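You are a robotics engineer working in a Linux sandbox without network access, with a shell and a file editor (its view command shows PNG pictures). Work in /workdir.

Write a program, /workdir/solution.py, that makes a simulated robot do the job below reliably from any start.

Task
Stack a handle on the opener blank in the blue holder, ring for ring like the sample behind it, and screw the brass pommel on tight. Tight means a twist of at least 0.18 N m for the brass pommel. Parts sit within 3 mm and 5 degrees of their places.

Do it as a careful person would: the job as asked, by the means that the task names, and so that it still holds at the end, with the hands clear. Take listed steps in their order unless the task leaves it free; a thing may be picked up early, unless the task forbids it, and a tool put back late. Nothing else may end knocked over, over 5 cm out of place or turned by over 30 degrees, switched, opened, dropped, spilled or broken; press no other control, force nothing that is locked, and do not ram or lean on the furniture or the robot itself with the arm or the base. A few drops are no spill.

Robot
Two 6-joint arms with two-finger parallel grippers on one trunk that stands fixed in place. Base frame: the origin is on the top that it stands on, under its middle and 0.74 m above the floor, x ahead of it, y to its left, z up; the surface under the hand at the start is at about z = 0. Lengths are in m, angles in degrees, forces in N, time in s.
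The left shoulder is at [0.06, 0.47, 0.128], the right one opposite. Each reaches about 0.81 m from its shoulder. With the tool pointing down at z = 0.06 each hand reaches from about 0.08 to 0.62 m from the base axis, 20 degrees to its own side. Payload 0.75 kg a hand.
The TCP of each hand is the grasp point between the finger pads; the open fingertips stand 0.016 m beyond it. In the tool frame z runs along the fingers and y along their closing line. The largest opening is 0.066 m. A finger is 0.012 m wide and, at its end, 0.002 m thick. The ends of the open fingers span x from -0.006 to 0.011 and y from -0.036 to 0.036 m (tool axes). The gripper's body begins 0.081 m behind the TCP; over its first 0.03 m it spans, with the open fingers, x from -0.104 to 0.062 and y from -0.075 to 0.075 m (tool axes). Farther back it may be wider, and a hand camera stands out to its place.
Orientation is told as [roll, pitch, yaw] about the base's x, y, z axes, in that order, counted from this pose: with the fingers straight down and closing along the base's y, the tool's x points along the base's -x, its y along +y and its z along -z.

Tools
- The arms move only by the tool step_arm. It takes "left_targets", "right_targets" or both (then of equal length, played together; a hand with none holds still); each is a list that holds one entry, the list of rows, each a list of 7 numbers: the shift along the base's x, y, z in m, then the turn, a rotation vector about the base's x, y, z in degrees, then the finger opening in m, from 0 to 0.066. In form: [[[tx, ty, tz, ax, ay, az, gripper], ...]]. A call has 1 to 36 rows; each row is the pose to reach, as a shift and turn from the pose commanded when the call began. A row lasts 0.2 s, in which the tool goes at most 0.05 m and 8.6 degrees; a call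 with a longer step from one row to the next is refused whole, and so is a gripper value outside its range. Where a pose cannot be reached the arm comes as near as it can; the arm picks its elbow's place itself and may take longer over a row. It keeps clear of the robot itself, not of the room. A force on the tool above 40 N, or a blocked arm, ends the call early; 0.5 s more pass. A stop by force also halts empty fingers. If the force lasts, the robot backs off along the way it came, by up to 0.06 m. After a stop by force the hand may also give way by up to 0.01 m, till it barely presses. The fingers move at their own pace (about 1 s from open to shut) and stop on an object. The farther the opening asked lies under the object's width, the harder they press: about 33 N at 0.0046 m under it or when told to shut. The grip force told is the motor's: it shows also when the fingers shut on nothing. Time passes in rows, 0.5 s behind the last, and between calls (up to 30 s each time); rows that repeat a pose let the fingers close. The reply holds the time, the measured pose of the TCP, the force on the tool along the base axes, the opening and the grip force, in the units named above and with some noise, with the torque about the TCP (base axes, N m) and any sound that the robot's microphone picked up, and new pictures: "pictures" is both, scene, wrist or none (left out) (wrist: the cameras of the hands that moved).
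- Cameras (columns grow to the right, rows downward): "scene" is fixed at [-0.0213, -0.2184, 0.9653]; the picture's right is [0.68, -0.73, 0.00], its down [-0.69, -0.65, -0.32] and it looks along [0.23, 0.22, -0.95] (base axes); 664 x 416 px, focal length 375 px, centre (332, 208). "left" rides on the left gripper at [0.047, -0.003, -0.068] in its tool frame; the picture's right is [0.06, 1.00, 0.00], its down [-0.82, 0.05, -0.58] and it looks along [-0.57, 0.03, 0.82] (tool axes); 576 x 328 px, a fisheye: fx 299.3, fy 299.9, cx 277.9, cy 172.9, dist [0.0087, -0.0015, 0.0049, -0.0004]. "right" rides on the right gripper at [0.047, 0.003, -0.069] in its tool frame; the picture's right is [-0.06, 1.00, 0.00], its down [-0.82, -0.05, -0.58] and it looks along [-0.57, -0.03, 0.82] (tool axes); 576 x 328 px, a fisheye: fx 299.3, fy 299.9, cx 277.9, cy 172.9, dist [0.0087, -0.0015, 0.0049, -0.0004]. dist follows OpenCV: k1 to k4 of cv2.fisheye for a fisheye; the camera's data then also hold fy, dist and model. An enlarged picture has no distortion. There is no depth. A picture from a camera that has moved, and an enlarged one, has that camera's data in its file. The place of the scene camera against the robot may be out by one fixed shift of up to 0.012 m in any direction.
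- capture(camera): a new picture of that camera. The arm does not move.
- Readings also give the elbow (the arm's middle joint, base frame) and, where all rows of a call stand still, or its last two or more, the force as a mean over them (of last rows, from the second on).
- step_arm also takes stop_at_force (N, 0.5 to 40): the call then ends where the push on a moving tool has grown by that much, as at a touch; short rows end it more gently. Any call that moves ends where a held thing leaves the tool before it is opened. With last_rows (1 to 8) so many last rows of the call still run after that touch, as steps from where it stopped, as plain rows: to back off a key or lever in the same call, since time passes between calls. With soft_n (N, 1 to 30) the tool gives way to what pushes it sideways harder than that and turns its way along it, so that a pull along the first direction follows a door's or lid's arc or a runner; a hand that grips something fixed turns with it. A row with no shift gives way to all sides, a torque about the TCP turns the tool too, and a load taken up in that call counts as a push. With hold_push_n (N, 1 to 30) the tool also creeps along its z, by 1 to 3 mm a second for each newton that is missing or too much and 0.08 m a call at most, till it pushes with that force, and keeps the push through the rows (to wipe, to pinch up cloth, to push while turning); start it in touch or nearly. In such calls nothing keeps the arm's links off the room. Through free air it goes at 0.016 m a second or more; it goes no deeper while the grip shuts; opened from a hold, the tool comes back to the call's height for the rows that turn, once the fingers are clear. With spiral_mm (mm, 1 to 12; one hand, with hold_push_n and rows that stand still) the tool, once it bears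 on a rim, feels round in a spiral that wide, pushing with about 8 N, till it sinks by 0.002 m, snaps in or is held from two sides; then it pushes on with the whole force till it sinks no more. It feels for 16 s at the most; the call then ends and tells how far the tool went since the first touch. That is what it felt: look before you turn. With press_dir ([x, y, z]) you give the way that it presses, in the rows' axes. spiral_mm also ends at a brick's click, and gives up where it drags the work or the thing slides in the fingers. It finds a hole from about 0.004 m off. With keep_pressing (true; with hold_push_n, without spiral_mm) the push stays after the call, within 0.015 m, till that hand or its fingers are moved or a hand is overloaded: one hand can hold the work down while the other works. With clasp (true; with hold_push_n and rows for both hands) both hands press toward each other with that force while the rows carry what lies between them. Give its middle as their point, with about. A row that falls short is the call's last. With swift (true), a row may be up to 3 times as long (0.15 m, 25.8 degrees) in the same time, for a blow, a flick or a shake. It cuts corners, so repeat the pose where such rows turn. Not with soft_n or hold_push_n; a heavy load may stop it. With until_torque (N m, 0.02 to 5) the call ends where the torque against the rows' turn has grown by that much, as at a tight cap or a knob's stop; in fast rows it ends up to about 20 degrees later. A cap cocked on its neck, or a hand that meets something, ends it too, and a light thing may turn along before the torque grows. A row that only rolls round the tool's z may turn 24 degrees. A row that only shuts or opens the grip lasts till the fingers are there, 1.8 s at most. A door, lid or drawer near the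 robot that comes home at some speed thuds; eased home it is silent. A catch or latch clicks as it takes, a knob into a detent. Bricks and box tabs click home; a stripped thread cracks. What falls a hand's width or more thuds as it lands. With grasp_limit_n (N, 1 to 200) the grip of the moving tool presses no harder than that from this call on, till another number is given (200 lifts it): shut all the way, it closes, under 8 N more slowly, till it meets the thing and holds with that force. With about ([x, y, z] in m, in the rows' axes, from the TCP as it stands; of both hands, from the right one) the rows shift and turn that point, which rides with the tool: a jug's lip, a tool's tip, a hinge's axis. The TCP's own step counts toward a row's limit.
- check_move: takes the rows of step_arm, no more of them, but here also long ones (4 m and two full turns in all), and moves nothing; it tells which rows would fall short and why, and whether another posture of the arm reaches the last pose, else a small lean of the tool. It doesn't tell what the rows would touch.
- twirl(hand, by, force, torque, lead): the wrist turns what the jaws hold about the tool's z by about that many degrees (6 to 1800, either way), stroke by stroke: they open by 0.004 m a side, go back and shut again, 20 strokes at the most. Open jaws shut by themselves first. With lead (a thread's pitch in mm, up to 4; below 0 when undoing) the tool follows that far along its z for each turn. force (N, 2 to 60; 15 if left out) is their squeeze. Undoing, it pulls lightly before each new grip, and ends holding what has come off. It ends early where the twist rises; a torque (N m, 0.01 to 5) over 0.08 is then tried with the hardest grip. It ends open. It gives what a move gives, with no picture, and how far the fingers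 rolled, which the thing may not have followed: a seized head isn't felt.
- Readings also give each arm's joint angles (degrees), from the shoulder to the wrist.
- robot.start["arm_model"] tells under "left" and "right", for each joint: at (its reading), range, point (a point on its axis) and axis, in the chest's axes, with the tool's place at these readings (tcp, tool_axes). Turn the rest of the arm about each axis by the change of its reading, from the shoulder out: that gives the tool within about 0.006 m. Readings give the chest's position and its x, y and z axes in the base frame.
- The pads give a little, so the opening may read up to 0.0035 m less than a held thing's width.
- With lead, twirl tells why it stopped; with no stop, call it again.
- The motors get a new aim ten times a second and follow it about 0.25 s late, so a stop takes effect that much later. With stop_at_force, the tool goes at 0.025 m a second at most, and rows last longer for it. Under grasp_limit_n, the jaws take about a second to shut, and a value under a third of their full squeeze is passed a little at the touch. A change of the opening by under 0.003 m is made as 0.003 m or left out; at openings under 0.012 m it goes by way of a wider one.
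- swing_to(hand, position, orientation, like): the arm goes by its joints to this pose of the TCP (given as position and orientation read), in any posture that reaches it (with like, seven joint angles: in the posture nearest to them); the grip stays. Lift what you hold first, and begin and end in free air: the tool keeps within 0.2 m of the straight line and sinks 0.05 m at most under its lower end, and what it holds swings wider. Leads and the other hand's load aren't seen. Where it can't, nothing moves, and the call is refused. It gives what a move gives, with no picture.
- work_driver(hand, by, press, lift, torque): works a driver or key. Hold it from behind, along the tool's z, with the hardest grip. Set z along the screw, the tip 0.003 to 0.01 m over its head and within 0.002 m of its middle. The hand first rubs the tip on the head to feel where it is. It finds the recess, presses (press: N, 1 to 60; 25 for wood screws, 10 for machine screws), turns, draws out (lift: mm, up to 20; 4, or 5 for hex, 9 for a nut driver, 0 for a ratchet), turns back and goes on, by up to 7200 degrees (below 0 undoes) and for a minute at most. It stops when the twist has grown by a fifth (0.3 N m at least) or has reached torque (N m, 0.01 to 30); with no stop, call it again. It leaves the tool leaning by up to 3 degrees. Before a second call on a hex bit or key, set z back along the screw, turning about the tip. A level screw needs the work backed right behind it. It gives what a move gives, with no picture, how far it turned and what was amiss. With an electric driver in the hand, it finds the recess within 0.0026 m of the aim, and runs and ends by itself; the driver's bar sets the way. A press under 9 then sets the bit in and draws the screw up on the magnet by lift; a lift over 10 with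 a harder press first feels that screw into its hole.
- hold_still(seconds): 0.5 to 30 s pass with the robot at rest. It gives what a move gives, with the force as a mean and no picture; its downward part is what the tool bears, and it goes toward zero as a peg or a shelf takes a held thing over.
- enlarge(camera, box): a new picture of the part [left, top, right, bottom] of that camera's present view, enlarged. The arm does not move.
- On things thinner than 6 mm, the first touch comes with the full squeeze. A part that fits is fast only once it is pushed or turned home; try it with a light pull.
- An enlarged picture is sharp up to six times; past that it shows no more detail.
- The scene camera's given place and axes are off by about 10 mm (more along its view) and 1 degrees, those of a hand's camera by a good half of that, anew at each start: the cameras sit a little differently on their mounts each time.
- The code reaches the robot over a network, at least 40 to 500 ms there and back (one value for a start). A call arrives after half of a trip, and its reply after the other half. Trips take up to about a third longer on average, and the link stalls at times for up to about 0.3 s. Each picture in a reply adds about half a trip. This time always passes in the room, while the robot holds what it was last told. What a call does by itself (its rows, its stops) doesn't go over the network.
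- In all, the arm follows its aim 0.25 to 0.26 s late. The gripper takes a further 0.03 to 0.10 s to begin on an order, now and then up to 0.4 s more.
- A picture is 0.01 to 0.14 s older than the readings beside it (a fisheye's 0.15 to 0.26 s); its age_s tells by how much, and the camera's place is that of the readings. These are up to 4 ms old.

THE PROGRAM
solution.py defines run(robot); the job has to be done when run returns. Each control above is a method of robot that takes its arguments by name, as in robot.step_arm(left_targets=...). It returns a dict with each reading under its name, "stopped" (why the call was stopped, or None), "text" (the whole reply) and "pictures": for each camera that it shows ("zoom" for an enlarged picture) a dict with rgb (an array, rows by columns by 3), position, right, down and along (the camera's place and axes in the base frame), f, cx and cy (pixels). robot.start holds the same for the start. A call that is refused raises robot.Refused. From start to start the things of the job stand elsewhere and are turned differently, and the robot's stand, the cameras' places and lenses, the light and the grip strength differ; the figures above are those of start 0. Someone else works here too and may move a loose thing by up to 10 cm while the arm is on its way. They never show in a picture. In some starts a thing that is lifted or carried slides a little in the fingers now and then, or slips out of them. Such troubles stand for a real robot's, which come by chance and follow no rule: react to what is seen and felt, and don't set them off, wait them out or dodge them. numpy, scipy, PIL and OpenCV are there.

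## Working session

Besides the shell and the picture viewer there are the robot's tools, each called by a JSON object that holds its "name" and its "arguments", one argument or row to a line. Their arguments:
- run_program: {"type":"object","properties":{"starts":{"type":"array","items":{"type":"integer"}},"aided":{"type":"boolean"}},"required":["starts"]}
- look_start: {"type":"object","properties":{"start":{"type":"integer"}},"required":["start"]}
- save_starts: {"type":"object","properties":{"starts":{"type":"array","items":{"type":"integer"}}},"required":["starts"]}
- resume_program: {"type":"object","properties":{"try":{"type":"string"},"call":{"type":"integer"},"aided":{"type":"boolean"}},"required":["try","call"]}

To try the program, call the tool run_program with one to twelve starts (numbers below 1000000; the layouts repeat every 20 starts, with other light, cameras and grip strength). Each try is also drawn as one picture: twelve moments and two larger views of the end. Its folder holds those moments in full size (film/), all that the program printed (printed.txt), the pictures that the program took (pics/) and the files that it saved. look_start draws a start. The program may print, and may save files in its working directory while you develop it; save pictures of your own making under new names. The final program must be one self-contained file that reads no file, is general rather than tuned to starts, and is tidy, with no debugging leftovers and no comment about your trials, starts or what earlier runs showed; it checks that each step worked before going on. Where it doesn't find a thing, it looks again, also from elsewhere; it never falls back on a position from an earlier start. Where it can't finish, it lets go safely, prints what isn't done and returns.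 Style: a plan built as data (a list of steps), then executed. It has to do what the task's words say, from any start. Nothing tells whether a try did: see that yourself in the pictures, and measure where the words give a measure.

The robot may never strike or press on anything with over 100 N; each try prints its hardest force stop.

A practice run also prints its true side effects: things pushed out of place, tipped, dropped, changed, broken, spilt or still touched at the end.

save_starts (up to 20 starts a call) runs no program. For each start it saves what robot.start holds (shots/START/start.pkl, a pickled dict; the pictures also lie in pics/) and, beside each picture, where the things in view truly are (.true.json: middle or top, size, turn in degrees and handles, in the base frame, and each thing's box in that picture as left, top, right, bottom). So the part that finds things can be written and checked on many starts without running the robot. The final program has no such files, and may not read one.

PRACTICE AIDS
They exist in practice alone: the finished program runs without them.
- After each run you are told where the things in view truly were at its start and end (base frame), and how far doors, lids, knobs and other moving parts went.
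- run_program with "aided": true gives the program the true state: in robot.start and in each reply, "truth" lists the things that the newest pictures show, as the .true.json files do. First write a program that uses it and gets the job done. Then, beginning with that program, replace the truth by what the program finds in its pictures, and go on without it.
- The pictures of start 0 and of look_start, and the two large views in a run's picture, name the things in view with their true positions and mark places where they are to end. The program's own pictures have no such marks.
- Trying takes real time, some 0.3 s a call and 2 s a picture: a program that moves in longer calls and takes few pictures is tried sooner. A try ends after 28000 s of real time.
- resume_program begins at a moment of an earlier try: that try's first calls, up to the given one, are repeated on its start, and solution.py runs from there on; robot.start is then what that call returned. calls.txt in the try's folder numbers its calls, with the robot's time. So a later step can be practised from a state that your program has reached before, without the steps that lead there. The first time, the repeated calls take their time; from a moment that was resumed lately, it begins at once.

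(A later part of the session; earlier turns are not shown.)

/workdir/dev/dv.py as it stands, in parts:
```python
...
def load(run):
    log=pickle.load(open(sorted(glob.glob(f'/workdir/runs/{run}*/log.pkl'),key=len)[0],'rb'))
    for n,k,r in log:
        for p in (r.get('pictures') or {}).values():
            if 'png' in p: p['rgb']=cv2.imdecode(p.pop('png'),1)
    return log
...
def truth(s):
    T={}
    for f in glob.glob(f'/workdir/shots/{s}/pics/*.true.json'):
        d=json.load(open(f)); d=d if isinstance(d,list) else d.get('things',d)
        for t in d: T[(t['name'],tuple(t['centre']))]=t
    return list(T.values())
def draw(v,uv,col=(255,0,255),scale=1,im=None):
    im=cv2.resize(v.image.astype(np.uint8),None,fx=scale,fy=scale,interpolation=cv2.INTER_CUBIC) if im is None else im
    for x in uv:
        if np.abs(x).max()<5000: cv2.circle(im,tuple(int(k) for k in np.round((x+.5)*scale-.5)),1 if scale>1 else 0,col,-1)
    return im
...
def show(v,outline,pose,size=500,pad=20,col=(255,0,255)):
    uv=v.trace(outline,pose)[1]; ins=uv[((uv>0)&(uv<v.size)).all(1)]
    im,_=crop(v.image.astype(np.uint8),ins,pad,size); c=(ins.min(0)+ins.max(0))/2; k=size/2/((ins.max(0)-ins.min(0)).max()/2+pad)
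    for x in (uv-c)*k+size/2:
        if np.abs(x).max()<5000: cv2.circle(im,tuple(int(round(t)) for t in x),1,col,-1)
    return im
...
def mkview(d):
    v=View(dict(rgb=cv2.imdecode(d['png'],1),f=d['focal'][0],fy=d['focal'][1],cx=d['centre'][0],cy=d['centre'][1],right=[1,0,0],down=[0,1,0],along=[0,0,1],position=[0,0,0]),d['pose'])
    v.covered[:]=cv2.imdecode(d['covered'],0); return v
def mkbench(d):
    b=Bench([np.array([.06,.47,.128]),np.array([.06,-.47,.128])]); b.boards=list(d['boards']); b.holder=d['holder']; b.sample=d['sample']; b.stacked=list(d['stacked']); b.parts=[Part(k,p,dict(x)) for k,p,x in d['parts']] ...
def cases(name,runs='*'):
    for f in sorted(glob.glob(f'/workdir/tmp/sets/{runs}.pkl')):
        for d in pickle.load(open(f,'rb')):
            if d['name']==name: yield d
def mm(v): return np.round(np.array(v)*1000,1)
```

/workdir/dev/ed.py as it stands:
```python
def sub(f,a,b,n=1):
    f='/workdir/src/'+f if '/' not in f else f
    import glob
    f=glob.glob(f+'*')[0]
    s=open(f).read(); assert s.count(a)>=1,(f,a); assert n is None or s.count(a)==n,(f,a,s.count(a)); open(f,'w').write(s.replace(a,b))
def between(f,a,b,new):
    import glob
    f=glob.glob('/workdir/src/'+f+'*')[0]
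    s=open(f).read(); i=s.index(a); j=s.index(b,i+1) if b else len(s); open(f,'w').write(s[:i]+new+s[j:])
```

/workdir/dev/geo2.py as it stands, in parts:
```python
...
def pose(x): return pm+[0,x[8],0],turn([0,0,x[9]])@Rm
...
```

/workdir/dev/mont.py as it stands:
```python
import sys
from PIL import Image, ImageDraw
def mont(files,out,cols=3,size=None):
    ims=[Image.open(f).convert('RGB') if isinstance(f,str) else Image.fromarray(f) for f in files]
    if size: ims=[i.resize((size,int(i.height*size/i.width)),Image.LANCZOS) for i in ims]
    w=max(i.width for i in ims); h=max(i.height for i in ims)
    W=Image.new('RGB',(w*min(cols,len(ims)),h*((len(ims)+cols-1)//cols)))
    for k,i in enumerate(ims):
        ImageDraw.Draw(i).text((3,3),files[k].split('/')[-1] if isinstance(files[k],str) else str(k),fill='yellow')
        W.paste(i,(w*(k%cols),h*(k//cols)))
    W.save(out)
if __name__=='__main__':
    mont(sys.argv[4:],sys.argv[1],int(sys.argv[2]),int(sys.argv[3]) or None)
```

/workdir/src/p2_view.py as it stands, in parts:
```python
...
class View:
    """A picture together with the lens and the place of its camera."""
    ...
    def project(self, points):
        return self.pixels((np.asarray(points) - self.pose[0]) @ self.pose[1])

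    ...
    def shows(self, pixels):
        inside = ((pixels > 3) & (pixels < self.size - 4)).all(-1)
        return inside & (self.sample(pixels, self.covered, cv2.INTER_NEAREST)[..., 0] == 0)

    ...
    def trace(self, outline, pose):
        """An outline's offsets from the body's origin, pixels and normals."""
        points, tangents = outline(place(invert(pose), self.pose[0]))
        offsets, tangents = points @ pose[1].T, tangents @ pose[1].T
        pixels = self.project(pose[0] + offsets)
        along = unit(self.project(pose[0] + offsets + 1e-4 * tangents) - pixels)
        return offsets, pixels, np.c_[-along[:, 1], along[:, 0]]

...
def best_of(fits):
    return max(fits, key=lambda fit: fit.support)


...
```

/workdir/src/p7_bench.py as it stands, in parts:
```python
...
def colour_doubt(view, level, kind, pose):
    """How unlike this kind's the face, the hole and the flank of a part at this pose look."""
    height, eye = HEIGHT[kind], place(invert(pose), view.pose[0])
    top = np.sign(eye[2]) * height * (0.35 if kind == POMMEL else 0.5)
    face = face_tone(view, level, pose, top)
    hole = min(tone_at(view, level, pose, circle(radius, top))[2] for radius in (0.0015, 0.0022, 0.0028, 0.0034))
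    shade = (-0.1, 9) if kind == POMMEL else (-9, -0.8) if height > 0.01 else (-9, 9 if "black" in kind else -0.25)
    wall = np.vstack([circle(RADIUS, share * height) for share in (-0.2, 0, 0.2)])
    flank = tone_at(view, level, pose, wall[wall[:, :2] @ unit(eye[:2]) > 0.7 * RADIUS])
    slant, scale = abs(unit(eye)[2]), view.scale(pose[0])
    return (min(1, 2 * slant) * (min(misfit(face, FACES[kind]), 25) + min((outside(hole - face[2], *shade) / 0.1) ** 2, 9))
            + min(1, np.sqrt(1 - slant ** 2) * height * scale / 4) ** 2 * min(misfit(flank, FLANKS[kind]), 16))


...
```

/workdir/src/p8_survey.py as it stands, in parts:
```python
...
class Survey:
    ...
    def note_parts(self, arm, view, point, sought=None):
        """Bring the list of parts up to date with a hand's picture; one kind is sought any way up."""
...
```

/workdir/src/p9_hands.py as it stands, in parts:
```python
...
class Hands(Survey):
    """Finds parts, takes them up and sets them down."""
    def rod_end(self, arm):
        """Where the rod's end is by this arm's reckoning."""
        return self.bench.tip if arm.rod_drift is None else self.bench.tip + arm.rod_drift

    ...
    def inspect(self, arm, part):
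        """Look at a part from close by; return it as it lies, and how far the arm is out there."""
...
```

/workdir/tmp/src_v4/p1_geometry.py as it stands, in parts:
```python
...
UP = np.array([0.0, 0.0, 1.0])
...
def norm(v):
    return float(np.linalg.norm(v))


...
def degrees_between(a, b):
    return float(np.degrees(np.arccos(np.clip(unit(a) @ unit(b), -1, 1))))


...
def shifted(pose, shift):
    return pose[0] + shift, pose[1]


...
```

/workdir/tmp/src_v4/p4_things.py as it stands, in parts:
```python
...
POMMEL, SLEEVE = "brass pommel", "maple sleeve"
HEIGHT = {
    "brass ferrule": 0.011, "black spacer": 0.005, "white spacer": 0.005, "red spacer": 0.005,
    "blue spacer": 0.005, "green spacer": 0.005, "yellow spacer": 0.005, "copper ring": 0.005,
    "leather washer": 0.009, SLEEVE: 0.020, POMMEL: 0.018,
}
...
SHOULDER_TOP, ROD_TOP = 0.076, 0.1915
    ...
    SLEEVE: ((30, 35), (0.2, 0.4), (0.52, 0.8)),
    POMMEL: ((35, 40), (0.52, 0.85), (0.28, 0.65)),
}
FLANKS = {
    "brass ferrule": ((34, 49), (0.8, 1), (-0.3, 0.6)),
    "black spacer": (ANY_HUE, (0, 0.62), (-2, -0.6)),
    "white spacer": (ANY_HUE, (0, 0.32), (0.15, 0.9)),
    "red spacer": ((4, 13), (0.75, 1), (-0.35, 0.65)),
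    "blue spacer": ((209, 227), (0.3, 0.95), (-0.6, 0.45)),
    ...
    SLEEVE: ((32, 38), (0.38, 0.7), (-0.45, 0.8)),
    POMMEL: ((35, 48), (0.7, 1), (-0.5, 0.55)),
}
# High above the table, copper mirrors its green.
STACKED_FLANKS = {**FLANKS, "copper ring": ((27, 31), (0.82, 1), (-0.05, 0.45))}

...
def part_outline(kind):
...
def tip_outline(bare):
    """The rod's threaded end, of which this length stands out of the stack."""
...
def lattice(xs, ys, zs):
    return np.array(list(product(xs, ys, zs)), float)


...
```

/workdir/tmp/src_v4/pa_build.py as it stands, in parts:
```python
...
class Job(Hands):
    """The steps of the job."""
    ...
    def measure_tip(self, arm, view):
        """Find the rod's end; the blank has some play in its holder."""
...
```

```bash
cd /workdir/dev; python3 - <<'EOF'
from ed import *
sub('p4','POMMEL: ((35, 40), (0.52, 0.85), (0.28, 0.65)),','POMMEL: ((35, 41), (0.45, 0.87), (0.25, 0.68)),')
sub('p4','POMMEL: ((35, 48), (0.7, 1), (-0.5, 0.55)),','POMMEL: ((35, 59), (0.7, 1), (-0.8, 0.6)),')
sub('p4','''STACKED_FLANKS = {**FLANKS, "copper ring": ((27, 31), (0.82, 1), (-0.05, 0.45))}''','''STACKED_FLANKS = {**FLANKS, "copper ring": ((27, 31), (0.82, 1), (-0.05, 0.45)), POMMEL: ((35, 48), (0.7, 1), (-0.5, 0.55))}''')
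sub('p7','shade = (-0.1, 9) if kind == POMMEL','shade = (-0.25, 9) if kind == POMMEL')
EOF
cat > ri.py <<'EOF'
"""regression of inspect"""
from dv import *
class A: pass
sel=sys.argv[1] if sys.argv[1:] else '*'
ims=[];n=0;t0=time.time()
for d in cases('inspect',sel):
    v=mkview(d['view']); b=mkbench(d['bench']); H=Hands.__new__(Hands); H.bench=b; H.last_seen={}
    part=min(b.parts,key=lambda p:norm(p.pose[0]-d['pose'][0]))
    a=A(); a.level=d['level']; a.drift=d['drift']; a.look=lambda *x:v
    try: r=H.inspect(a,part); out=shifted(r.pose,a.drift)
    except Setback: out=None
    o=d['out']; n+=1
    if (out is None)!=(o is None) or out is not None and (norm(out[0]-o[0])>.0012 or degrees_between(out[1][:,2],o[1][:,2])>3) or d['kind']==POMMEL:
        f=lambda x:None if x is None else '%s t%.0f'%(mm(x[0]),degrees_between(x[1][:,2],UP))
        print(len(ims),d['run'],d['i'],d['kind'],'old',f(o),'new',f(out))
        ims.append(show(v,part_outline(d['kind']),out or o or d['pose'],250,40))
print(n,time.time()-t0)
mont(ims,'/workdir/tmp/m.png',6)
EOF
python3 ri.py
```

```text
0 018_start1 306 brass pommel old [  70.7 -185.4   27.6] t0 new [  70.8 -184.7   26.2] t0
1 018_start1 318 brass pommel old [202.8  -1.8  16.2] t8 new [202.5  -1.4  16.5] t0
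2 018_start3 264 brass pommel old [ 257.5 -383.1    9.9] t0 new [ 257.6 -382.8    8.9] t0
3 026_start20 267 brass pommel old [ 153.  -232.6   21.4] t15 new [ 153.5 -231.6   19.1] t17
4 026_start20 269 brass pommel old [ 152.7 -232.6   22.4] t23 new [ 155.2 -229.7   14.6] t158
5 026_start24 273 brass pommel old [ 306.  -262.5   17.7] t0 new [ 306.2 -262.2   16.4] t0
6 026_start24 285 brass pommel old None new None
7 026_start24 291 brass pommel old [175.4  59.8   7.9] t8 new [174.7  61.6  10.7] t0
8 026_start27 256 brass pommel old [ 240.7 -228.9    9. ] t0 new [ 240.4 -228.1    6.7] t0
9 026_start27 268 brass pommel old [138.6  -6.3   4.5] t24 new [137.8  -0.7  15.1] t0
10 026_start27 270 brass pommel old [143.7  -4.3   2.3] t36 new [138.   -0.4  15.4] t0
11 026_start27 276 brass pommel old [139.    2.4  14.9] t62 new [137.9  -0.9  15.4] t0
12 026_start27 278 brass pommel old [139.4  -3.9  10.6] t16 new [137.6  -0.4  14.8] t0
13 026_start27 280 brass pommel old [141.4  -3.    6.6] t28 new [137.6  -0.1  15.5] t0
14 026_start27 282 brass pommel old [139.2  -3.9  10.8] t11 new [137.9  -0.6  15. ] t0
15 026_start27 284 brass pommel old [137.9  -0.3  14. ] t0 new [138.   -0.5  13.1] t0
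16 026_start27 286 brass pommel old [138.6  -5.9   5.5] t23 new [138.3  -0.9  15. ] t0
17 026_start27 292 brass pommel old None new None
18 026_start27 298 brass pommel old [137.7  -0.5  15.5] t0 new [137.7  -0.9  14.6] t0
19 026_start34 145 maple sleeve old [162.1 152.7  29. ] t43 new None
20 026_start34 149 maple sleeve old [179.9 149.3  13.4] t90 new None
21 026_start34 154 maple sleeve old [ 149.2 -102.    10. ] t87 new None
22 026_start34 156 maple sleeve old [282.7 -66.4  26.8] t86 new None
23 026_start34 302 brass pommel old [ 237.  -138.6   23.9] t19 new [ 237.4 -138.    21.9] t24
24 026_start34 304 brass pommel old [ 237.2 -138.7   24. ] t19 new [ 237.5 -138.1   22.3] t25
25 026_start34 316 brass pommel old [122.5  -0.7  10.8] t0 new [120.3   2.   16.3] t0
118 22.44014072418213
```

```bash
cd /workdir/dev; python3 - <<'EOF'
from ed import *
sub('p7','''    top = np.sign(eye[2]) * height * (0.35 if kind == POMMEL else 0.5)
''','''    domed = kind == POMMEL and eye[2] > 0
    top = np.sign(eye[2]) * height * (0.35 if domed else 0.5)
''')
sub('p7','shade = (-0.25, 9) if kind == POMMEL else','shade = (-0.25, 9) if domed else')
EOF
python3 ri.py 026_start20; cat > rn.py <<'EOF'
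"""regression of note_parts"""
from dv import *
class A: pass
sel=sys.argv[1] if sys.argv[1:] else '*'
ims=[]
for d in cases('note',sel):
    v=mkview(d['view']); b=mkbench(d['bench']); H=Hands.__new__(Hands); H.bench=b
    T=[t for t in truth(int(d['run'].split('start')[1])%20) if any(k in t['name'] for k in HEIGHT)]
    a=A(); a.level=d['level']; old=list(b.parts); t0=time.time()
    H.note_parts(a,v,d['point'],d['sought'])
    new=[p for p in b.parts if p not in old]; gone=[p for p in old if p not in b.parts and all(norm((p.pose[0]-q.pose[0])[:2])>.022 for q in new)]
    s=[]
    for p in new:
        t=min(T,key=lambda t:norm((np.array(t['centre'])-p.pose[0])[:2])); e=norm((np.array(t['centre'])-p.pose[0])[:2])
        if e>.014 or p.kind not in t['name']: s.append('BAD %s %s d%.0f t%.0f (%s %.0f)'%(p.kind,mm(p.pose[0]),p.doubt[p.kind],degrees_between(p.axis,UP),t['name'],e*1000))
    miss=[t['name'] for t in T if v.shows(v.project(np.array(t['centre'])+lattice((-.018,.018),(-.018,.018),[0]))).all() and all(norm((np.array(t['centre'])-p.pose[0])[:2])>.014 for p in new)]
    print(len(ims),d['run'],d['i'],d['sought'],'n',len(new),'%.1fs'%(time.time()-t0),s,'MISS',miss if d['sought'] is None else len(miss),'GONE',[p.kind for p in gone])
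    im=v.image.astype(np.uint8).copy()
    for p in new: draw(v,v.trace(part_outline(p.kind),p.pose)[1][::2],im=im)
    ims.append(im)
pickle.dump(ims,open('/workdir/tmp/rn.pkl','wb'))
EOF
python3 rn.py
```

```text
0 026_start20 267 brass pommel old [ 153.  -232.6   21.4] t15 new [ 153.5 -231.6   19.1] t17
1 026_start20 269 brass pommel old [ 152.7 -232.6   22.4] t23 new [ 156.7 -228.8   17.6] t0
19 3.4731640815734863
0 018_start1 34 None n 8 1.1s ['BAD green spacer [138.7 198.3  11.5] d1 t0 (red spacer 57)'] MISS ['black spacer', 'white spacer', 'leather washer', 'copper ring', 'leather washer', 'white spacer', 'brass pommel'] GONE []
1 018_start1 38 None n 8 0.8s ['BAD green spacer [136.1 201.5  19.5] d0 t0 (copper ring 55)'] MISS [] GONE []
2 018_start1 41 None n 8 0.9s ['BAD yellow spacer [ 141.9 -239.1   19.5] d-0 t0 (white spacer 61)'] MISS ['brass ferrule', 'red spacer', 'copper ring', 'maple sleeve', 'blue spacer'] GONE []
3 018_start1 45 None n 8 0.8s ['BAD yellow spacer [ 136.3 -238.3   19.5] d1 t0 (white spacer 56)'] MISS ['red spacer', 'copper ring', 'maple sleeve', 'blue spacer'] GONE []
4 018_start1 185 maple sleeve n 2 0.5s ['BAD maple sleeve [170.  140.6  23.1] d15 t71 (red spacer 14)'] MISS 5 GONE []
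5 018_start3 7 None n 8 1.1s ['BAD green spacer [158.9  99.3  19.5] d1 t0 (red spacer 56)'] MISS ['black spacer', 'white spacer', 'leather washer', 'leather washer', 'white spacer', 'brass pommel'] GONE []
6 018_start3 11 None n 9 0.9s ['BAD blue spacer [184.6 181.3  19.5] d3 t0 (blue spacer 14)', 'BAD red spacer [173.8  51.4  19.5] d1 t0 (red spacer 14)', 'BAD green spacer [152.2 105.3  19.5] d2 t0 (copper ring 55)', 'BAD black spacer [260.1 149.   19.5] d2 t0 (black spacer 15)', 'BAD brass ferrule [206.4 127.2  22.5] d0 t0 (brass ferrule 15)', 'BAD leather washer [281.8  95.   21.5] d3 t0 (leather washer 14)', 'BAD leather washer [238.6 202.9  21.5] d2 t0 (leather washer 14)'] MISS ['brass ferrule', 'red spacer', 'leather washer', 'leather washer', 'blue spacer', 'black spacer'] GONE []
7 018_start3 14 None n 8 1.0s ['BAD yellow spacer [ 316.1 -360.    19.5] d1 t0 (white spacer 61)'] MISS [] GONE []
8 018_start3 18 None n 8 0.9s ['BAD yellow spacer [ 311.3 -359.2   19.5] d3 t0 (white spacer 57)'] MISS ['brass ferrule', 'red spacer', 'copper ring', 'leather washer'] GONE []
9 026_start20 7 None n 8 0.8s ['BAD red spacer [370.5  91.7  11.5] d1 t0 (red spacer 15)', 'BAD green spacer [340.6 148.5  19.5] d-0 t0 (copper ring 55)'] MISS ['red spacer', 'white spacer', 'maple sleeve', 'leather washer'] GONE []
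10 026_start20 11 None n 8 0.8s ['BAD green spacer [344.5 145.6  19.5] d0 t0 (red spacer 57)'] MISS [] GONE []
11 026_start20 14 None n 9 0.9s ['BAD yellow spacer [ 233.2 -265.9   19.5] d-1 t0 (white spacer 57)'] MISS ['brass ferrule', 'red spacer', 'leather washer', 'copper ring', 'leather washer', 'blue spacer', 'black spacer'] GONE []
12 026_start20 18 None n 9 0.9s ['BAD yellow spacer [ 230.7 -267.7   19.5] d-0 t0 (white spacer 54)'] MISS ['brass ferrule', 'red spacer'] GONE []
13 026_start24 6 None n 9 1.2s ['BAD red spacer [274.4 177.4  11.5] d-1 t0 (red spacer 14)', 'BAD green spacer [242.9 228.1  11.5] d-2 t0 (red spacer 59)', 'BAD maple sleeve [446.2 131.7  10. ] d-1 t0 (maple sleeve 21)'] MISS ['black spacer', 'red spacer', 'white spacer', 'leather washer', 'copper ring', 'leather washer', 'white spacer', 'brass pommel'] GONE []
14 026_start24 10 None n 8 1.1s ['BAD green spacer [248.5 232.6  19.5] d-1 t0 (copper ring 58)', 'BAD maple sleeve [452.  132.6  10. ] d4 t0 (maple sleeve 16)'] MISS ['maple sleeve'] GONE []
15 026_start24 13 None n 8 0.9s ['BAD yellow spacer [ 353.9 -212.    19.5] d-0 t0 (white spacer 50)'] MISS ['maple sleeve'] GONE []
16 026_start24 17 None n 7 0.9s [] MISS ['maple sleeve'] GONE []
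17 026_start24 143 maple sleeve n 3 0.7s ['BAD maple sleeve [339.8 -69.8  21.1] d16 t74 (leather washer 38)', 'BAD maple sleeve [297.2 178.   32. ] d13 t87 (red spacer 15)'] MISS 1 GONE []
18 026_start24 262 brass pommel n 0 0.6s [] MISS 2 GONE []
19 026_start24 264 brass pommel n 1 1.3s ['BAD green spacer [264.5 239.4  11.5] d-0 t0 (brass ferrule 45)'] MISS 3 GONE []
20 026_start24 266 brass pommel n 2 2.0s ['BAD green spacer [259.8 235.1  11.5] d0 t0 (brass ferrule 51)', 'BAD yellow spacer [228.  285.6  11.5] d12 t0 (copper ring 11)'] MISS 10 GONE []
21 026_start24 268 brass pommel n 0 1.3s [] MISS 2 GONE []
22 026_start24 271 brass pommel n 2 2.2s ['BAD yellow spacer [ 259.2 -252.6   11.5] d12 t0 (leather washer 5)'] MISS 12 GONE []
23 026_start24 288 brass pommel n 1 1.1s ['BAD brass pommel [169.8  57.9   9. ] d-1 t0 (red spacer 173)'] MISS 7 GONE []
24 026_start27 6 None n 8 1.2s ['BAD green spacer [ 67.7 227.3  11.5] d1 t0 (red spacer 52)'] MISS ['black spacer', 'white spacer', 'leather washer', 'copper ring', 'leather washer', 'white spacer', 'brass pommel'] GONE []
25 026_start27 10 None n 9 1.0s ['BAD green spacer [ 62.1 232.   19.5] d0 t0 (copper ring 59)'] MISS ['leather washer'] GONE []
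26 026_start27 13 None n 8 0.9s ['BAD yellow spacer [ 266.8 -162.7   19.5] d-0 t0 (white spacer 56)'] MISS [] GONE []
27 026_start27 17 None n 8 0.8s ['BAD yellow spacer [ 268.4 -162.7   19.5] d-0 t0 (white spacer 57)'] MISS ['red spacer', 'maple sleeve', 'leather washer'] GONE []
28 026_start27 272 brass pommel n 1 1.3s ['BAD green spacer [ 62.3 231.1  11.5] d0 t0 (red spacer 58)'] MISS 4 GONE []
29 026_start27 274 brass pommel n 2 2.3s ['BAD green spacer [ 69.6 237.1  11.5] d3 t0 (brass ferrule 56)', 'BAD brass pommel [142.4   1.7   9. ] d-1 t0 (leather washer 87)'] MISS 8 GONE []
30 026_start27 288 brass pommel n 1 1.1s ['BAD green spacer [ 62.5 231.7  11.5] d0 t0 (red spacer 58)'] MISS 4 GONE []
31 026_start27 290 brass pommel n 2 1.9s ['BAD green spacer [ 69.8 236.8  11.5] d3 t0 (brass ferrule 56)', 'BAD brass pommel [142.3   1.2   9. ] d-3 t0 (leather washer 87)'] MISS 9 GONE []
32 026_start27 294 brass pommel n 1 1.5s ['BAD green spacer [ 69.9 230.9  19.5] d-0 t0 (red spacer 55)'] MISS 7 GONE []
33 026_start27 296 brass pommel n 1 2.1s ['BAD green spacer [ 69.4 235.2  19.5] d-1 t0 (brass ferrule 56)'] MISS 8 GONE []
34 026_start34 6 None n 7 0.7s ['BAD blue spacer [154.6 286.6  19.5] d1 t0 (blue spacer 14)', 'BAD black spacer [238.5 273.9  19.5] d1 t0 (black spacer 17)', 'BAD red spacer [179.6 159.6  19.5] d1 t0 (red spacer 15)', 'BAD leather washer [201.6 321.4  21.5] d3 t0 (leather washer 15)', 'BAD brass ferrule [190.4 239.1  22.5] d-0 t0 (brass ferrule 15)', 'BAD green spacer [144.  206.1  19.5] d3 t0 (brass ferrule 44)'] MISS ['brass ferrule', 'black spacer', 'red spacer', 'white spacer', 'leather washer', 'leather washer', 'copper ring', 'leather washer', 'white spacer', 'blue spacer', 'black spacer', 'brass pommel'] GONE []
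35 026_start34 10 None n 8 0.7s ['BAD green spacer [116.9 197.8  19.5] d1 t0 (copper ring 54)'] MISS ['maple sleeve'] GONE ['blue spacer', 'copper ring', 'black spacer', 'red spacer', 'brass ferrule', 'green spacer']
36 026_start34 13 None n 8 0.8s ['BAD yellow spacer [ 313.8 -196.9   19.5] d0 t0 (white spacer 57)'] MISS ['maple sleeve'] GONE []
37 026_start34 17 None n 8 0.8s ['BAD yellow spacer [ 310.  -199.7   19.5] d2 t0 (white spacer 53)'] MISS ['red spacer', 'maple sleeve', 'leather washer'] GONE []
38 026_start34 142 maple sleeve n 6 1.1s ['BAD maple sleeve [ 150.2 -100.8   16. ] d7 t56 (black spacer 30)', 'BAD maple sleeve [165.9 139.4  36.4] d9 t87 (red spacer 16)', 'BAD maple sleeve [293.9 -55.3  28.8] d3 t87 (leather washer 34)'] MISS 5 GONE []
39 026_start34 161 maple sleeve n 7 0.9s ['BAD yellow spacer [ 311.9 -198.    19.5] d3 t0 (white spacer 55)'] MISS 0 GONE []
40 026_start34 227 leather washer n 3 1.0s ['BAD green spacer [121.5 200.9  19.5] d2 t0 (copper ring 53)', 'BAD leather washer [271.5 240.   16.3] d19 t82 (leather washer 21)'] MISS 7 GONE ['maple sleeve']
41 026_start34 229 leather washer n 6 1.3s ['BAD green spacer [124.7 206.9  19.5] d0 t0 (copper ring 50)', 'BAD leather washer [272.8 220.6  26. ] d20 t55 (leather washer 16)', 'BAD leather washer [169.9 359.9  13.5] d19 t79 (leather washer 46)', 'BAD leather washer [ 56.4 271.3  14. ] d18 t79 (copper ring 46)', 'BAD leather washer [161.9 135.9  28.1] d18 t55 (red spacer 19)'] MISS 6 GONE []
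```

```bash
cd /workdir/dev; python3 - <<'EOF'
from dv import *
ims=pickle.load(open('/workdir/tmp/rn.pkl','rb'))
print(ims[13].shape)
mont([ims[i] for i in (14,17,35,36,38,39)],'/workdir/tmp/m.png',3,640)
for s in (4,14): print([ (t['name'],t['centre']) for t in truth(s) if 'sleeve' in t['name']])
EOF
```

```text
(576, 576, 3)
[('maple sleeve', [0.46, 0.147, 0.01])]
[('maple sleeve', [0.418, 0.128, 0.01])]
```

View /workdir/tmp/m.png

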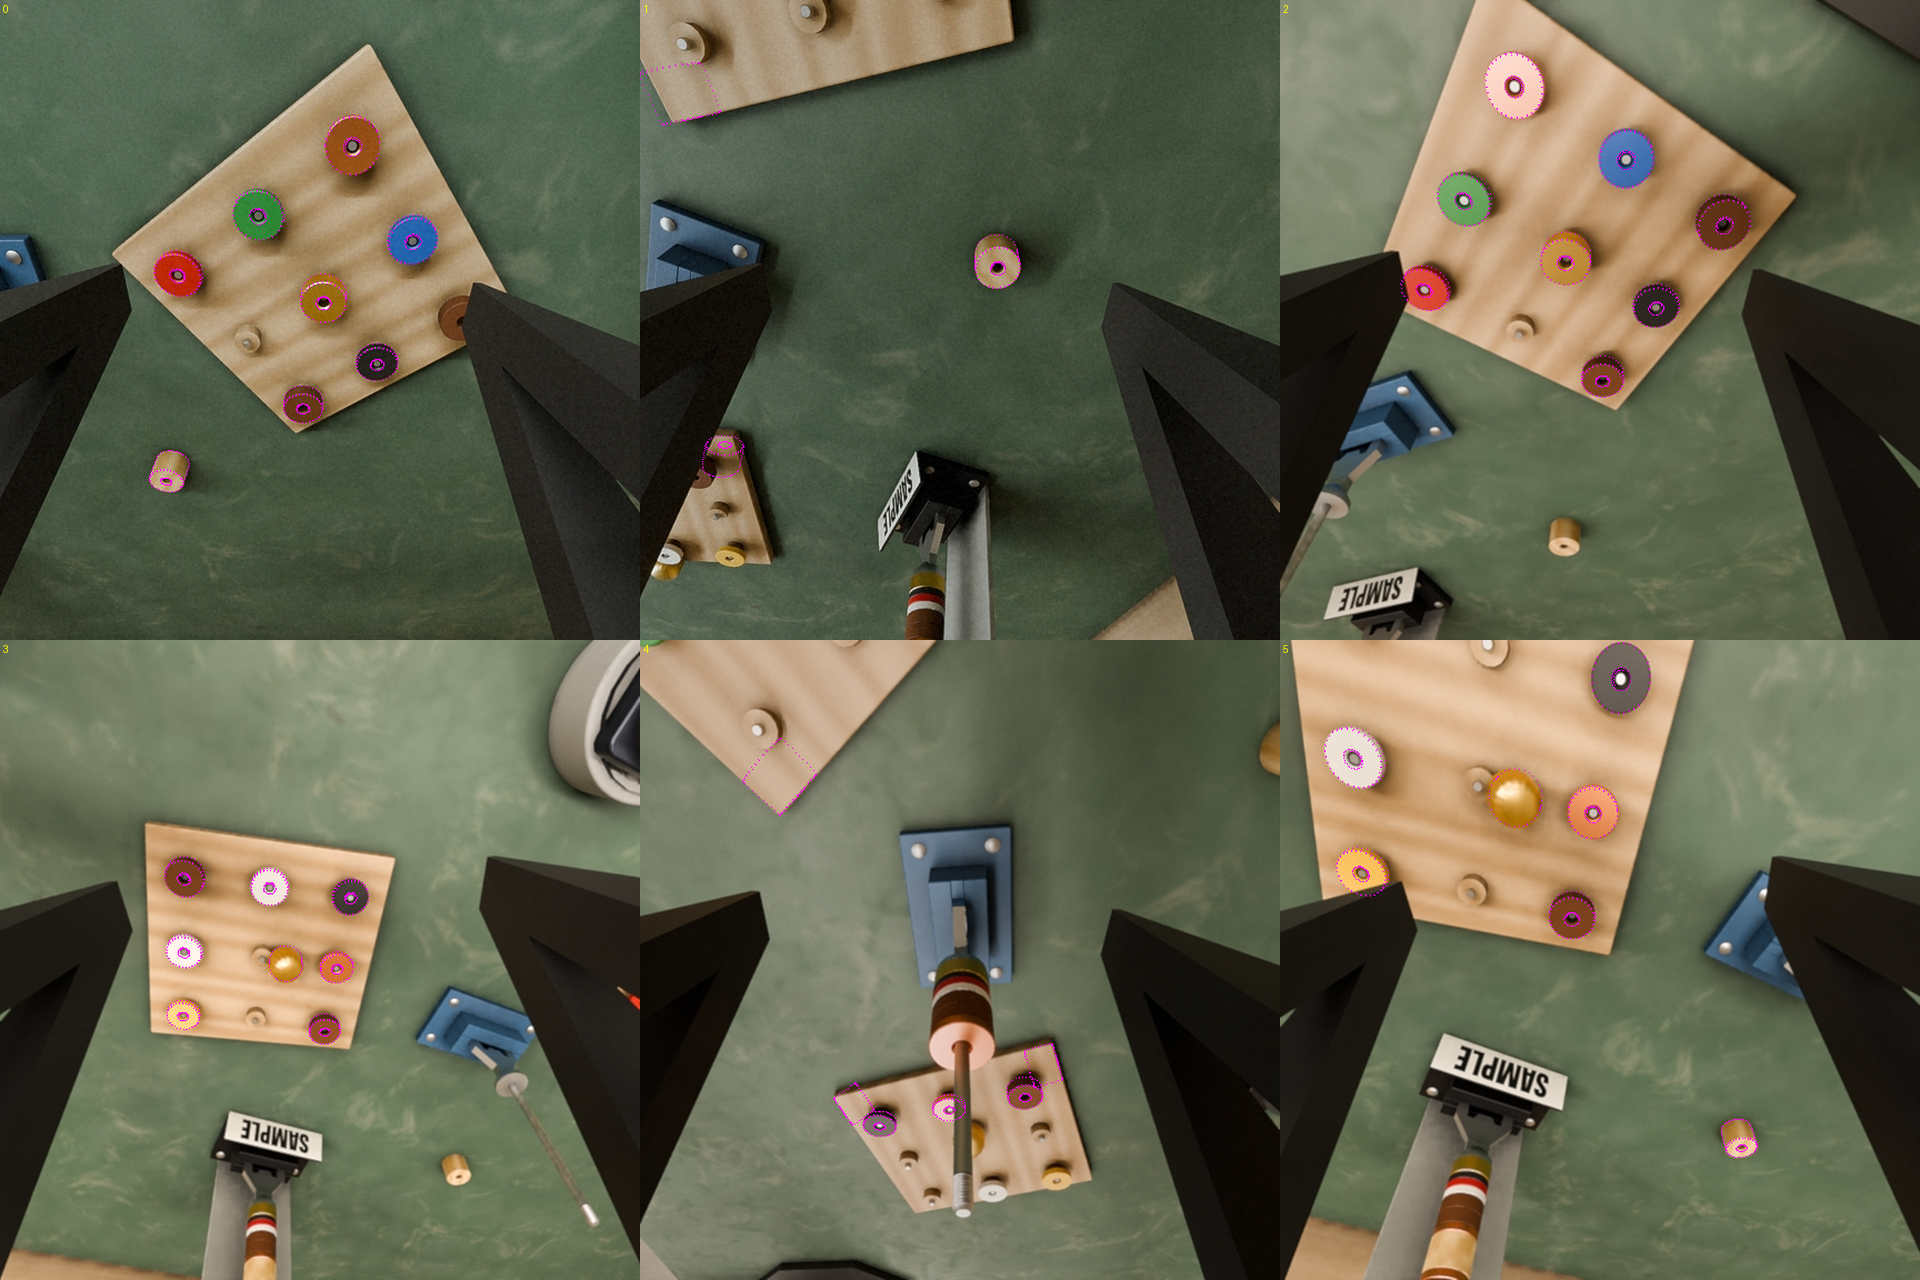

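```bash
cd /workdir/dev; cat > rt.py <<'EOF'
"""regression of measure_tip"""
from dv import *
class A: pass
ims=[];n=0;t0=time.time()
sel=sys.argv[1] if sys.argv[1:] else '*'
F=[]
f0=View.fit
def fit(*a,**k):
    r=f0(*a,**k); F.append(r); return r
View.fit=fit
for d in cases('tip',sel):
    v=mkview(d['view']); b=mkbench(d['bench']); H=Job.__new__(Job); H.bench=b
    a=A(); a.rod_drift=None if d['first'] else d['tip']-b.tip; a.level=d['level']; F.clear()
    try: H.measure_tip(a,v); out=H.rod_end(a)
    except Setback: out=None
    o=d['out']; n+=1
    fs=[f for f in F if out is not None and norm(f.pose[0]-out)<1e-9] or [best_of(F[-7:])]
    odd=out is None or o is None or norm(out-o)>.0007 or (not d['first'] and norm(out-d['tip'])>.006) or fs[0].support<.7
    if odd or len(b.stacked)>=12:
        print(len(ims),d['run'],d['i'],len(b.stacked),b.stacked[-1:],d['first'],'exp',mm(d['tip']),'old',o if o is None else mm(o-d['tip']),'new',out if out is None else mm(out-d['tip']),'s%.2f seen %.2f'%(fs[0].support,fs[0].seen),'ODD'*odd)
        ims.append(show(v,tip_outline(ROD_TOP-b.stack_top),fs[0].pose,250,75))
print(n,time.time()-t0)
mont(ims,'/workdir/tmp/m.png',7)
EOF
python3 rt.py
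```

```text
0 018_start1 136 4 ['white spacer'] False exp [ 92.8  56.  182.8] old [ 1.7 -2.   5.8] new [ 1.7 -2.   5.8] s0.95 seen 1.00 ODDTraceback (most recent call last):
  File "/workdir/dev/rt.py", line 20, in <module>
    print(len(ims),d['run'],d['i'],len(b.stacked),b.stacked[-1:],d['first'],'exp',mm(d['tip']),'old',o if o is None else mm(o-d['tip']),'new',out if out is None else mm(out-d['tip']),'s%.2f seen %.2f'%(fs[0].support,fs[0].seen),'ODD'*odd)
                                                                                                                                                                                                                                    ~~~~~^~~~
TypeError: can't multiply sequence by non-int of type 'numpy.bool'
```

View /workdir/tmp/m.png

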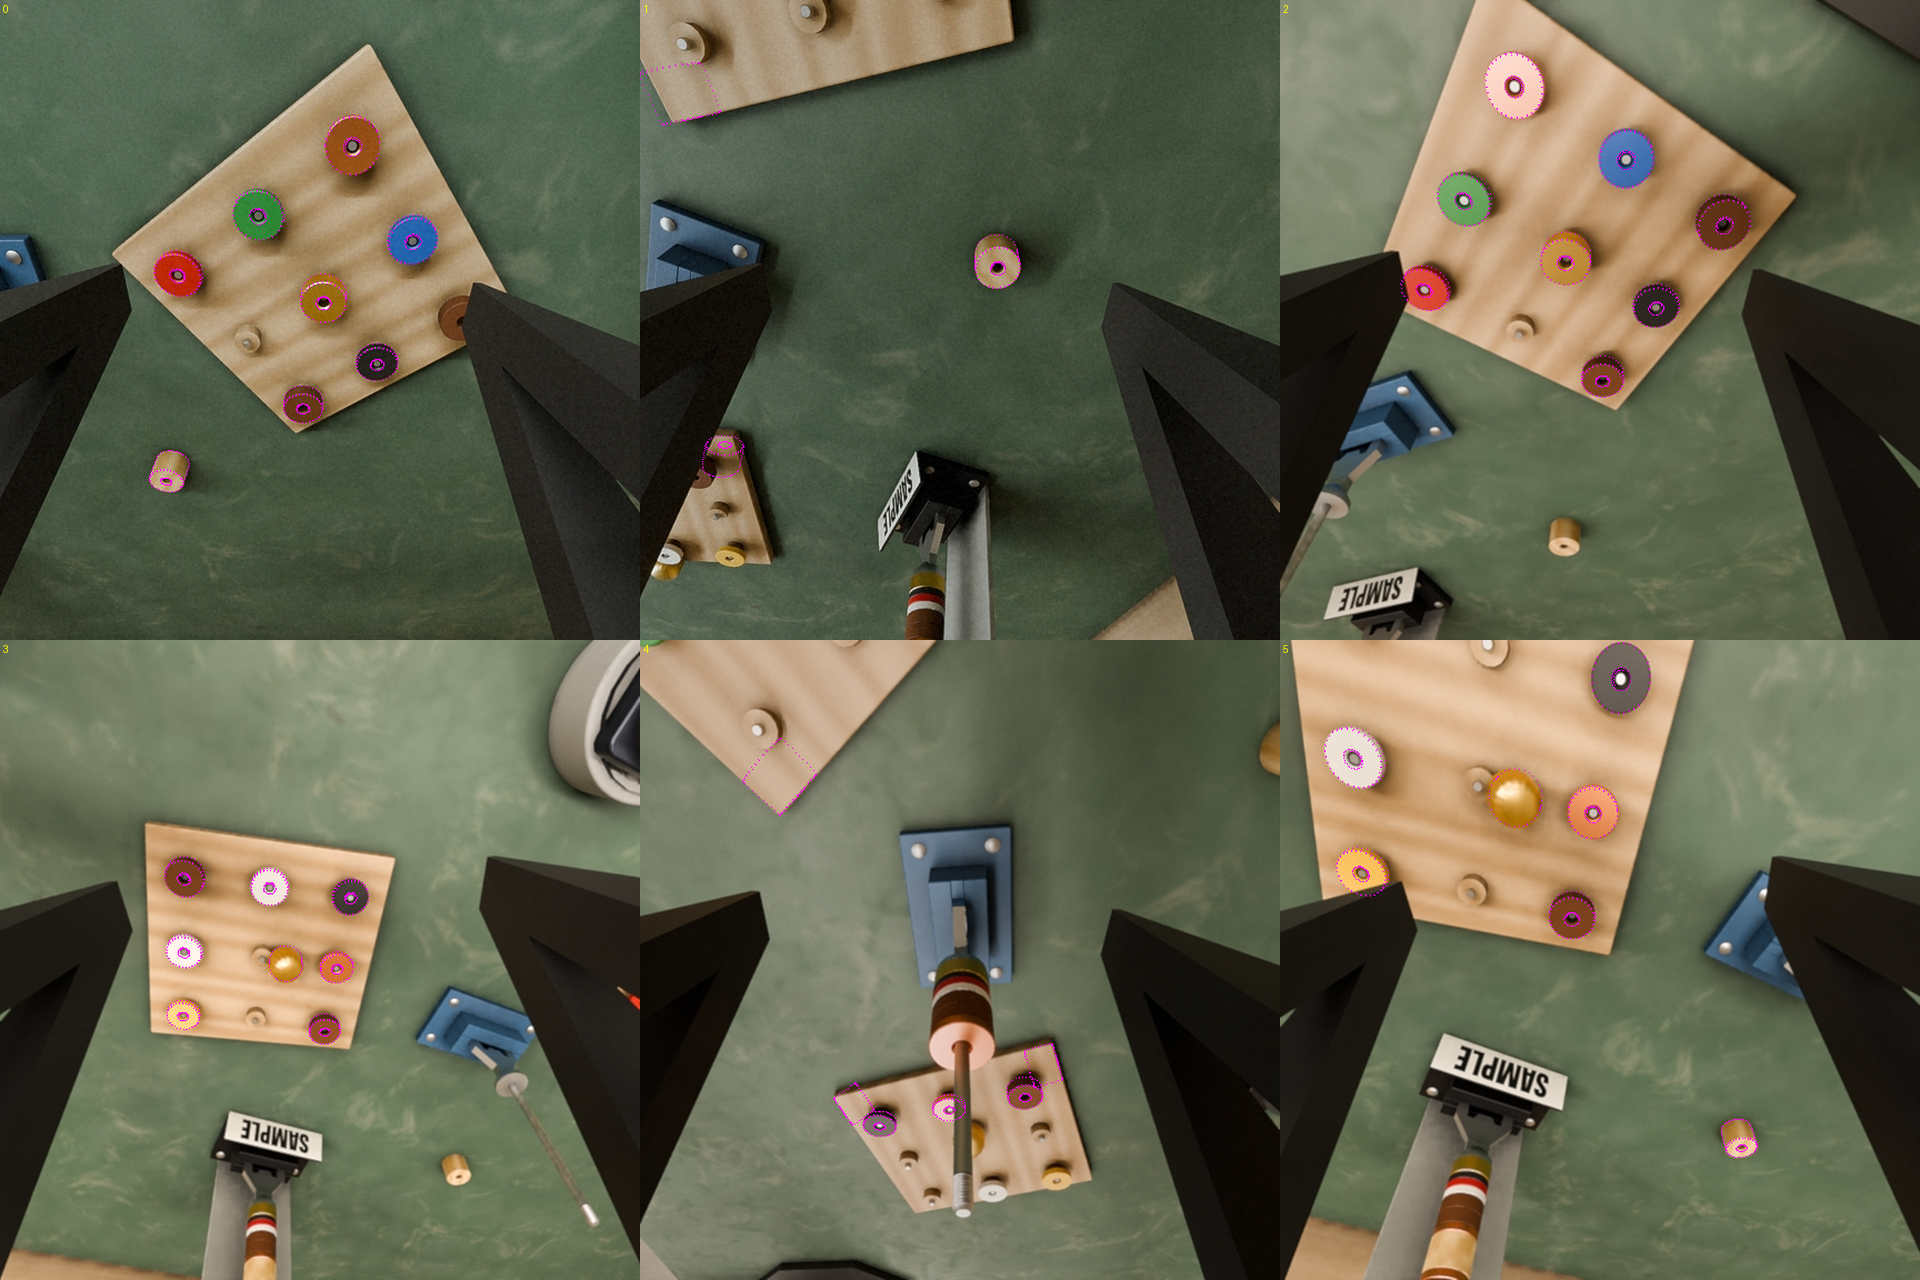

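```bash
cd /workdir/dev; sed -i "s/'ODD'\*odd/'ODD'*int(odd)/" rt.py; python3 rt.py
```

```text
0 018_start1 136 4 ['white spacer'] False exp [ 92.8  56.  182.8] old [ 1.7 -2.   5.8] new [ 1.7 -2.   5.8] s0.95 seen 1.00 ODD
1 018_start1 280 12 ['white spacer'] False exp [ 97.8  55.3 197. ] old [-0.2  0.4  0.4] new [-0.2  0.4  0.4] s0.92 seen 1.00 
2 018_start1 297 13 ['blue spacer'] False exp [ 93.8  52.7 187.3] old [ 0.1 -0.3  0.5] new [ 0.1 -0.3  0.5] s0.98 seen 1.00 
3 018_start1 324 14 ['black spacer'] False exp [ 97.6  55.7 197.4] old [-1.6 -1.6  1. ] new [-1.6 -1.6  1. ] s1.00 seen 1.00 
4 018_start3 238 12 ['white spacer'] False exp [295.5 -94.1 197.2] old [ 0.3 -0.  -0.1] new [ 0.3 -0.  -0.1] s0.95 seen 1.00 
5 018_start3 254 13 ['blue spacer'] False exp [295.8 -94.1 197.1] old [-0.1  0.1  0. ] new [-0.1  0.1  0. ] s0.96 seen 1.00 
6 018_start3 270 14 ['black spacer'] False exp [297.6 -96.5 192.8] old [1.3 0.2 2.1] new [1.3 0.2 2.1] s0.92 seen 1.00 
7 026_start20 238 12 ['white spacer'] False exp [255.    5.2 197. ] old None new None s0.70 seen 1.00 ODD
8 026_start20 240 12 ['white spacer'] True exp [248.4  -2.8 191.5] old [8.3 7.  4.7] new [8.3 7.  4.7] s0.89 seen 1.00 
9 026_start20 257 13 ['blue spacer'] False exp [256.6   4.2 196.2] old [-1.8  1.   1. ] new [-1.8  1.   1. ] s0.96 seen 1.00 
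10 026_start20 276 14 ['black spacer'] False exp [249.9   0.6 191.5] old [0.3 0.3 1.1] new [0.3 0.3 1.1] s0.95 seen 1.00 
11 026_start24 236 12 ['white spacer'] False exp [307.9  55.8 193.8] old [ 0.3 -0.3 -0.6] new [ 0.3 -0.3 -0.6] s0.94 seen 1.00 
12 026_start24 252 13 ['blue spacer'] False exp [305.9  48.4 191. ] old [-0.1 -0.   0.2] new [-0.1 -0.   0.2] s0.96 seen 1.00 
13 026_start24 297 14 ['black spacer'] False exp [308.2  55.4 193.1] old [ 0.2 -1.3  1.8] new [ 0.2 -1.3  1.8] s0.95 seen 1.00 
14 026_start27 228 12 ['white spacer'] False exp [148.5  99.8 196.3] old [-0.4  0.8  1.2] new [-0.4  0.8  1.2] s0.85 seen 1.00 
15 026_start27 246 13 ['blue spacer'] False exp [151.7  94.6 192.3] old [-0.1  0.6 -0.2] new [-0.1  0.6 -0.2] s0.97 seen 1.00 
16 026_start27 304 14 ['black spacer'] False exp [148.1 100.5 197.6] old [-0.7 -1.7 -0.3] new [-0.7 -1.7 -0.3] s1.00 seen 1.00 
17 026_start34 272 12 ['white spacer'] False exp [242.5  54.6 197.4] old [  0.9  -1.9 -15.3] new [  0.9  -1.9 -15.3] s0.66 seen 1.00 ODD
18 026_start34 274 12 ['white spacer'] False exp [243.4  52.7 182.1] old None new None s0.91 seen 0.84 ODD
19 026_start34 276 12 ['white spacer'] True exp [242.6  50.1 191.5] old [-0.3  4.3  6.3] new [-0.3  4.3  6.3] s0.96 seen 1.00 
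20 026_start34 293 13 ['blue spacer'] False exp [242.1  52.9 192.6] old [-0.  -0.3 -0.1] new [-0.  -0.3 -0.1] s0.96 seen 1.00 
21 026_start34 322 14 ['black spacer'] False exp [242.3  54.3 197.8] old [-0.5 -1.5  1.7] new [-0.5 -1.5  1.7] s0.99 seen 1.00 
94 14.309077262878418
```

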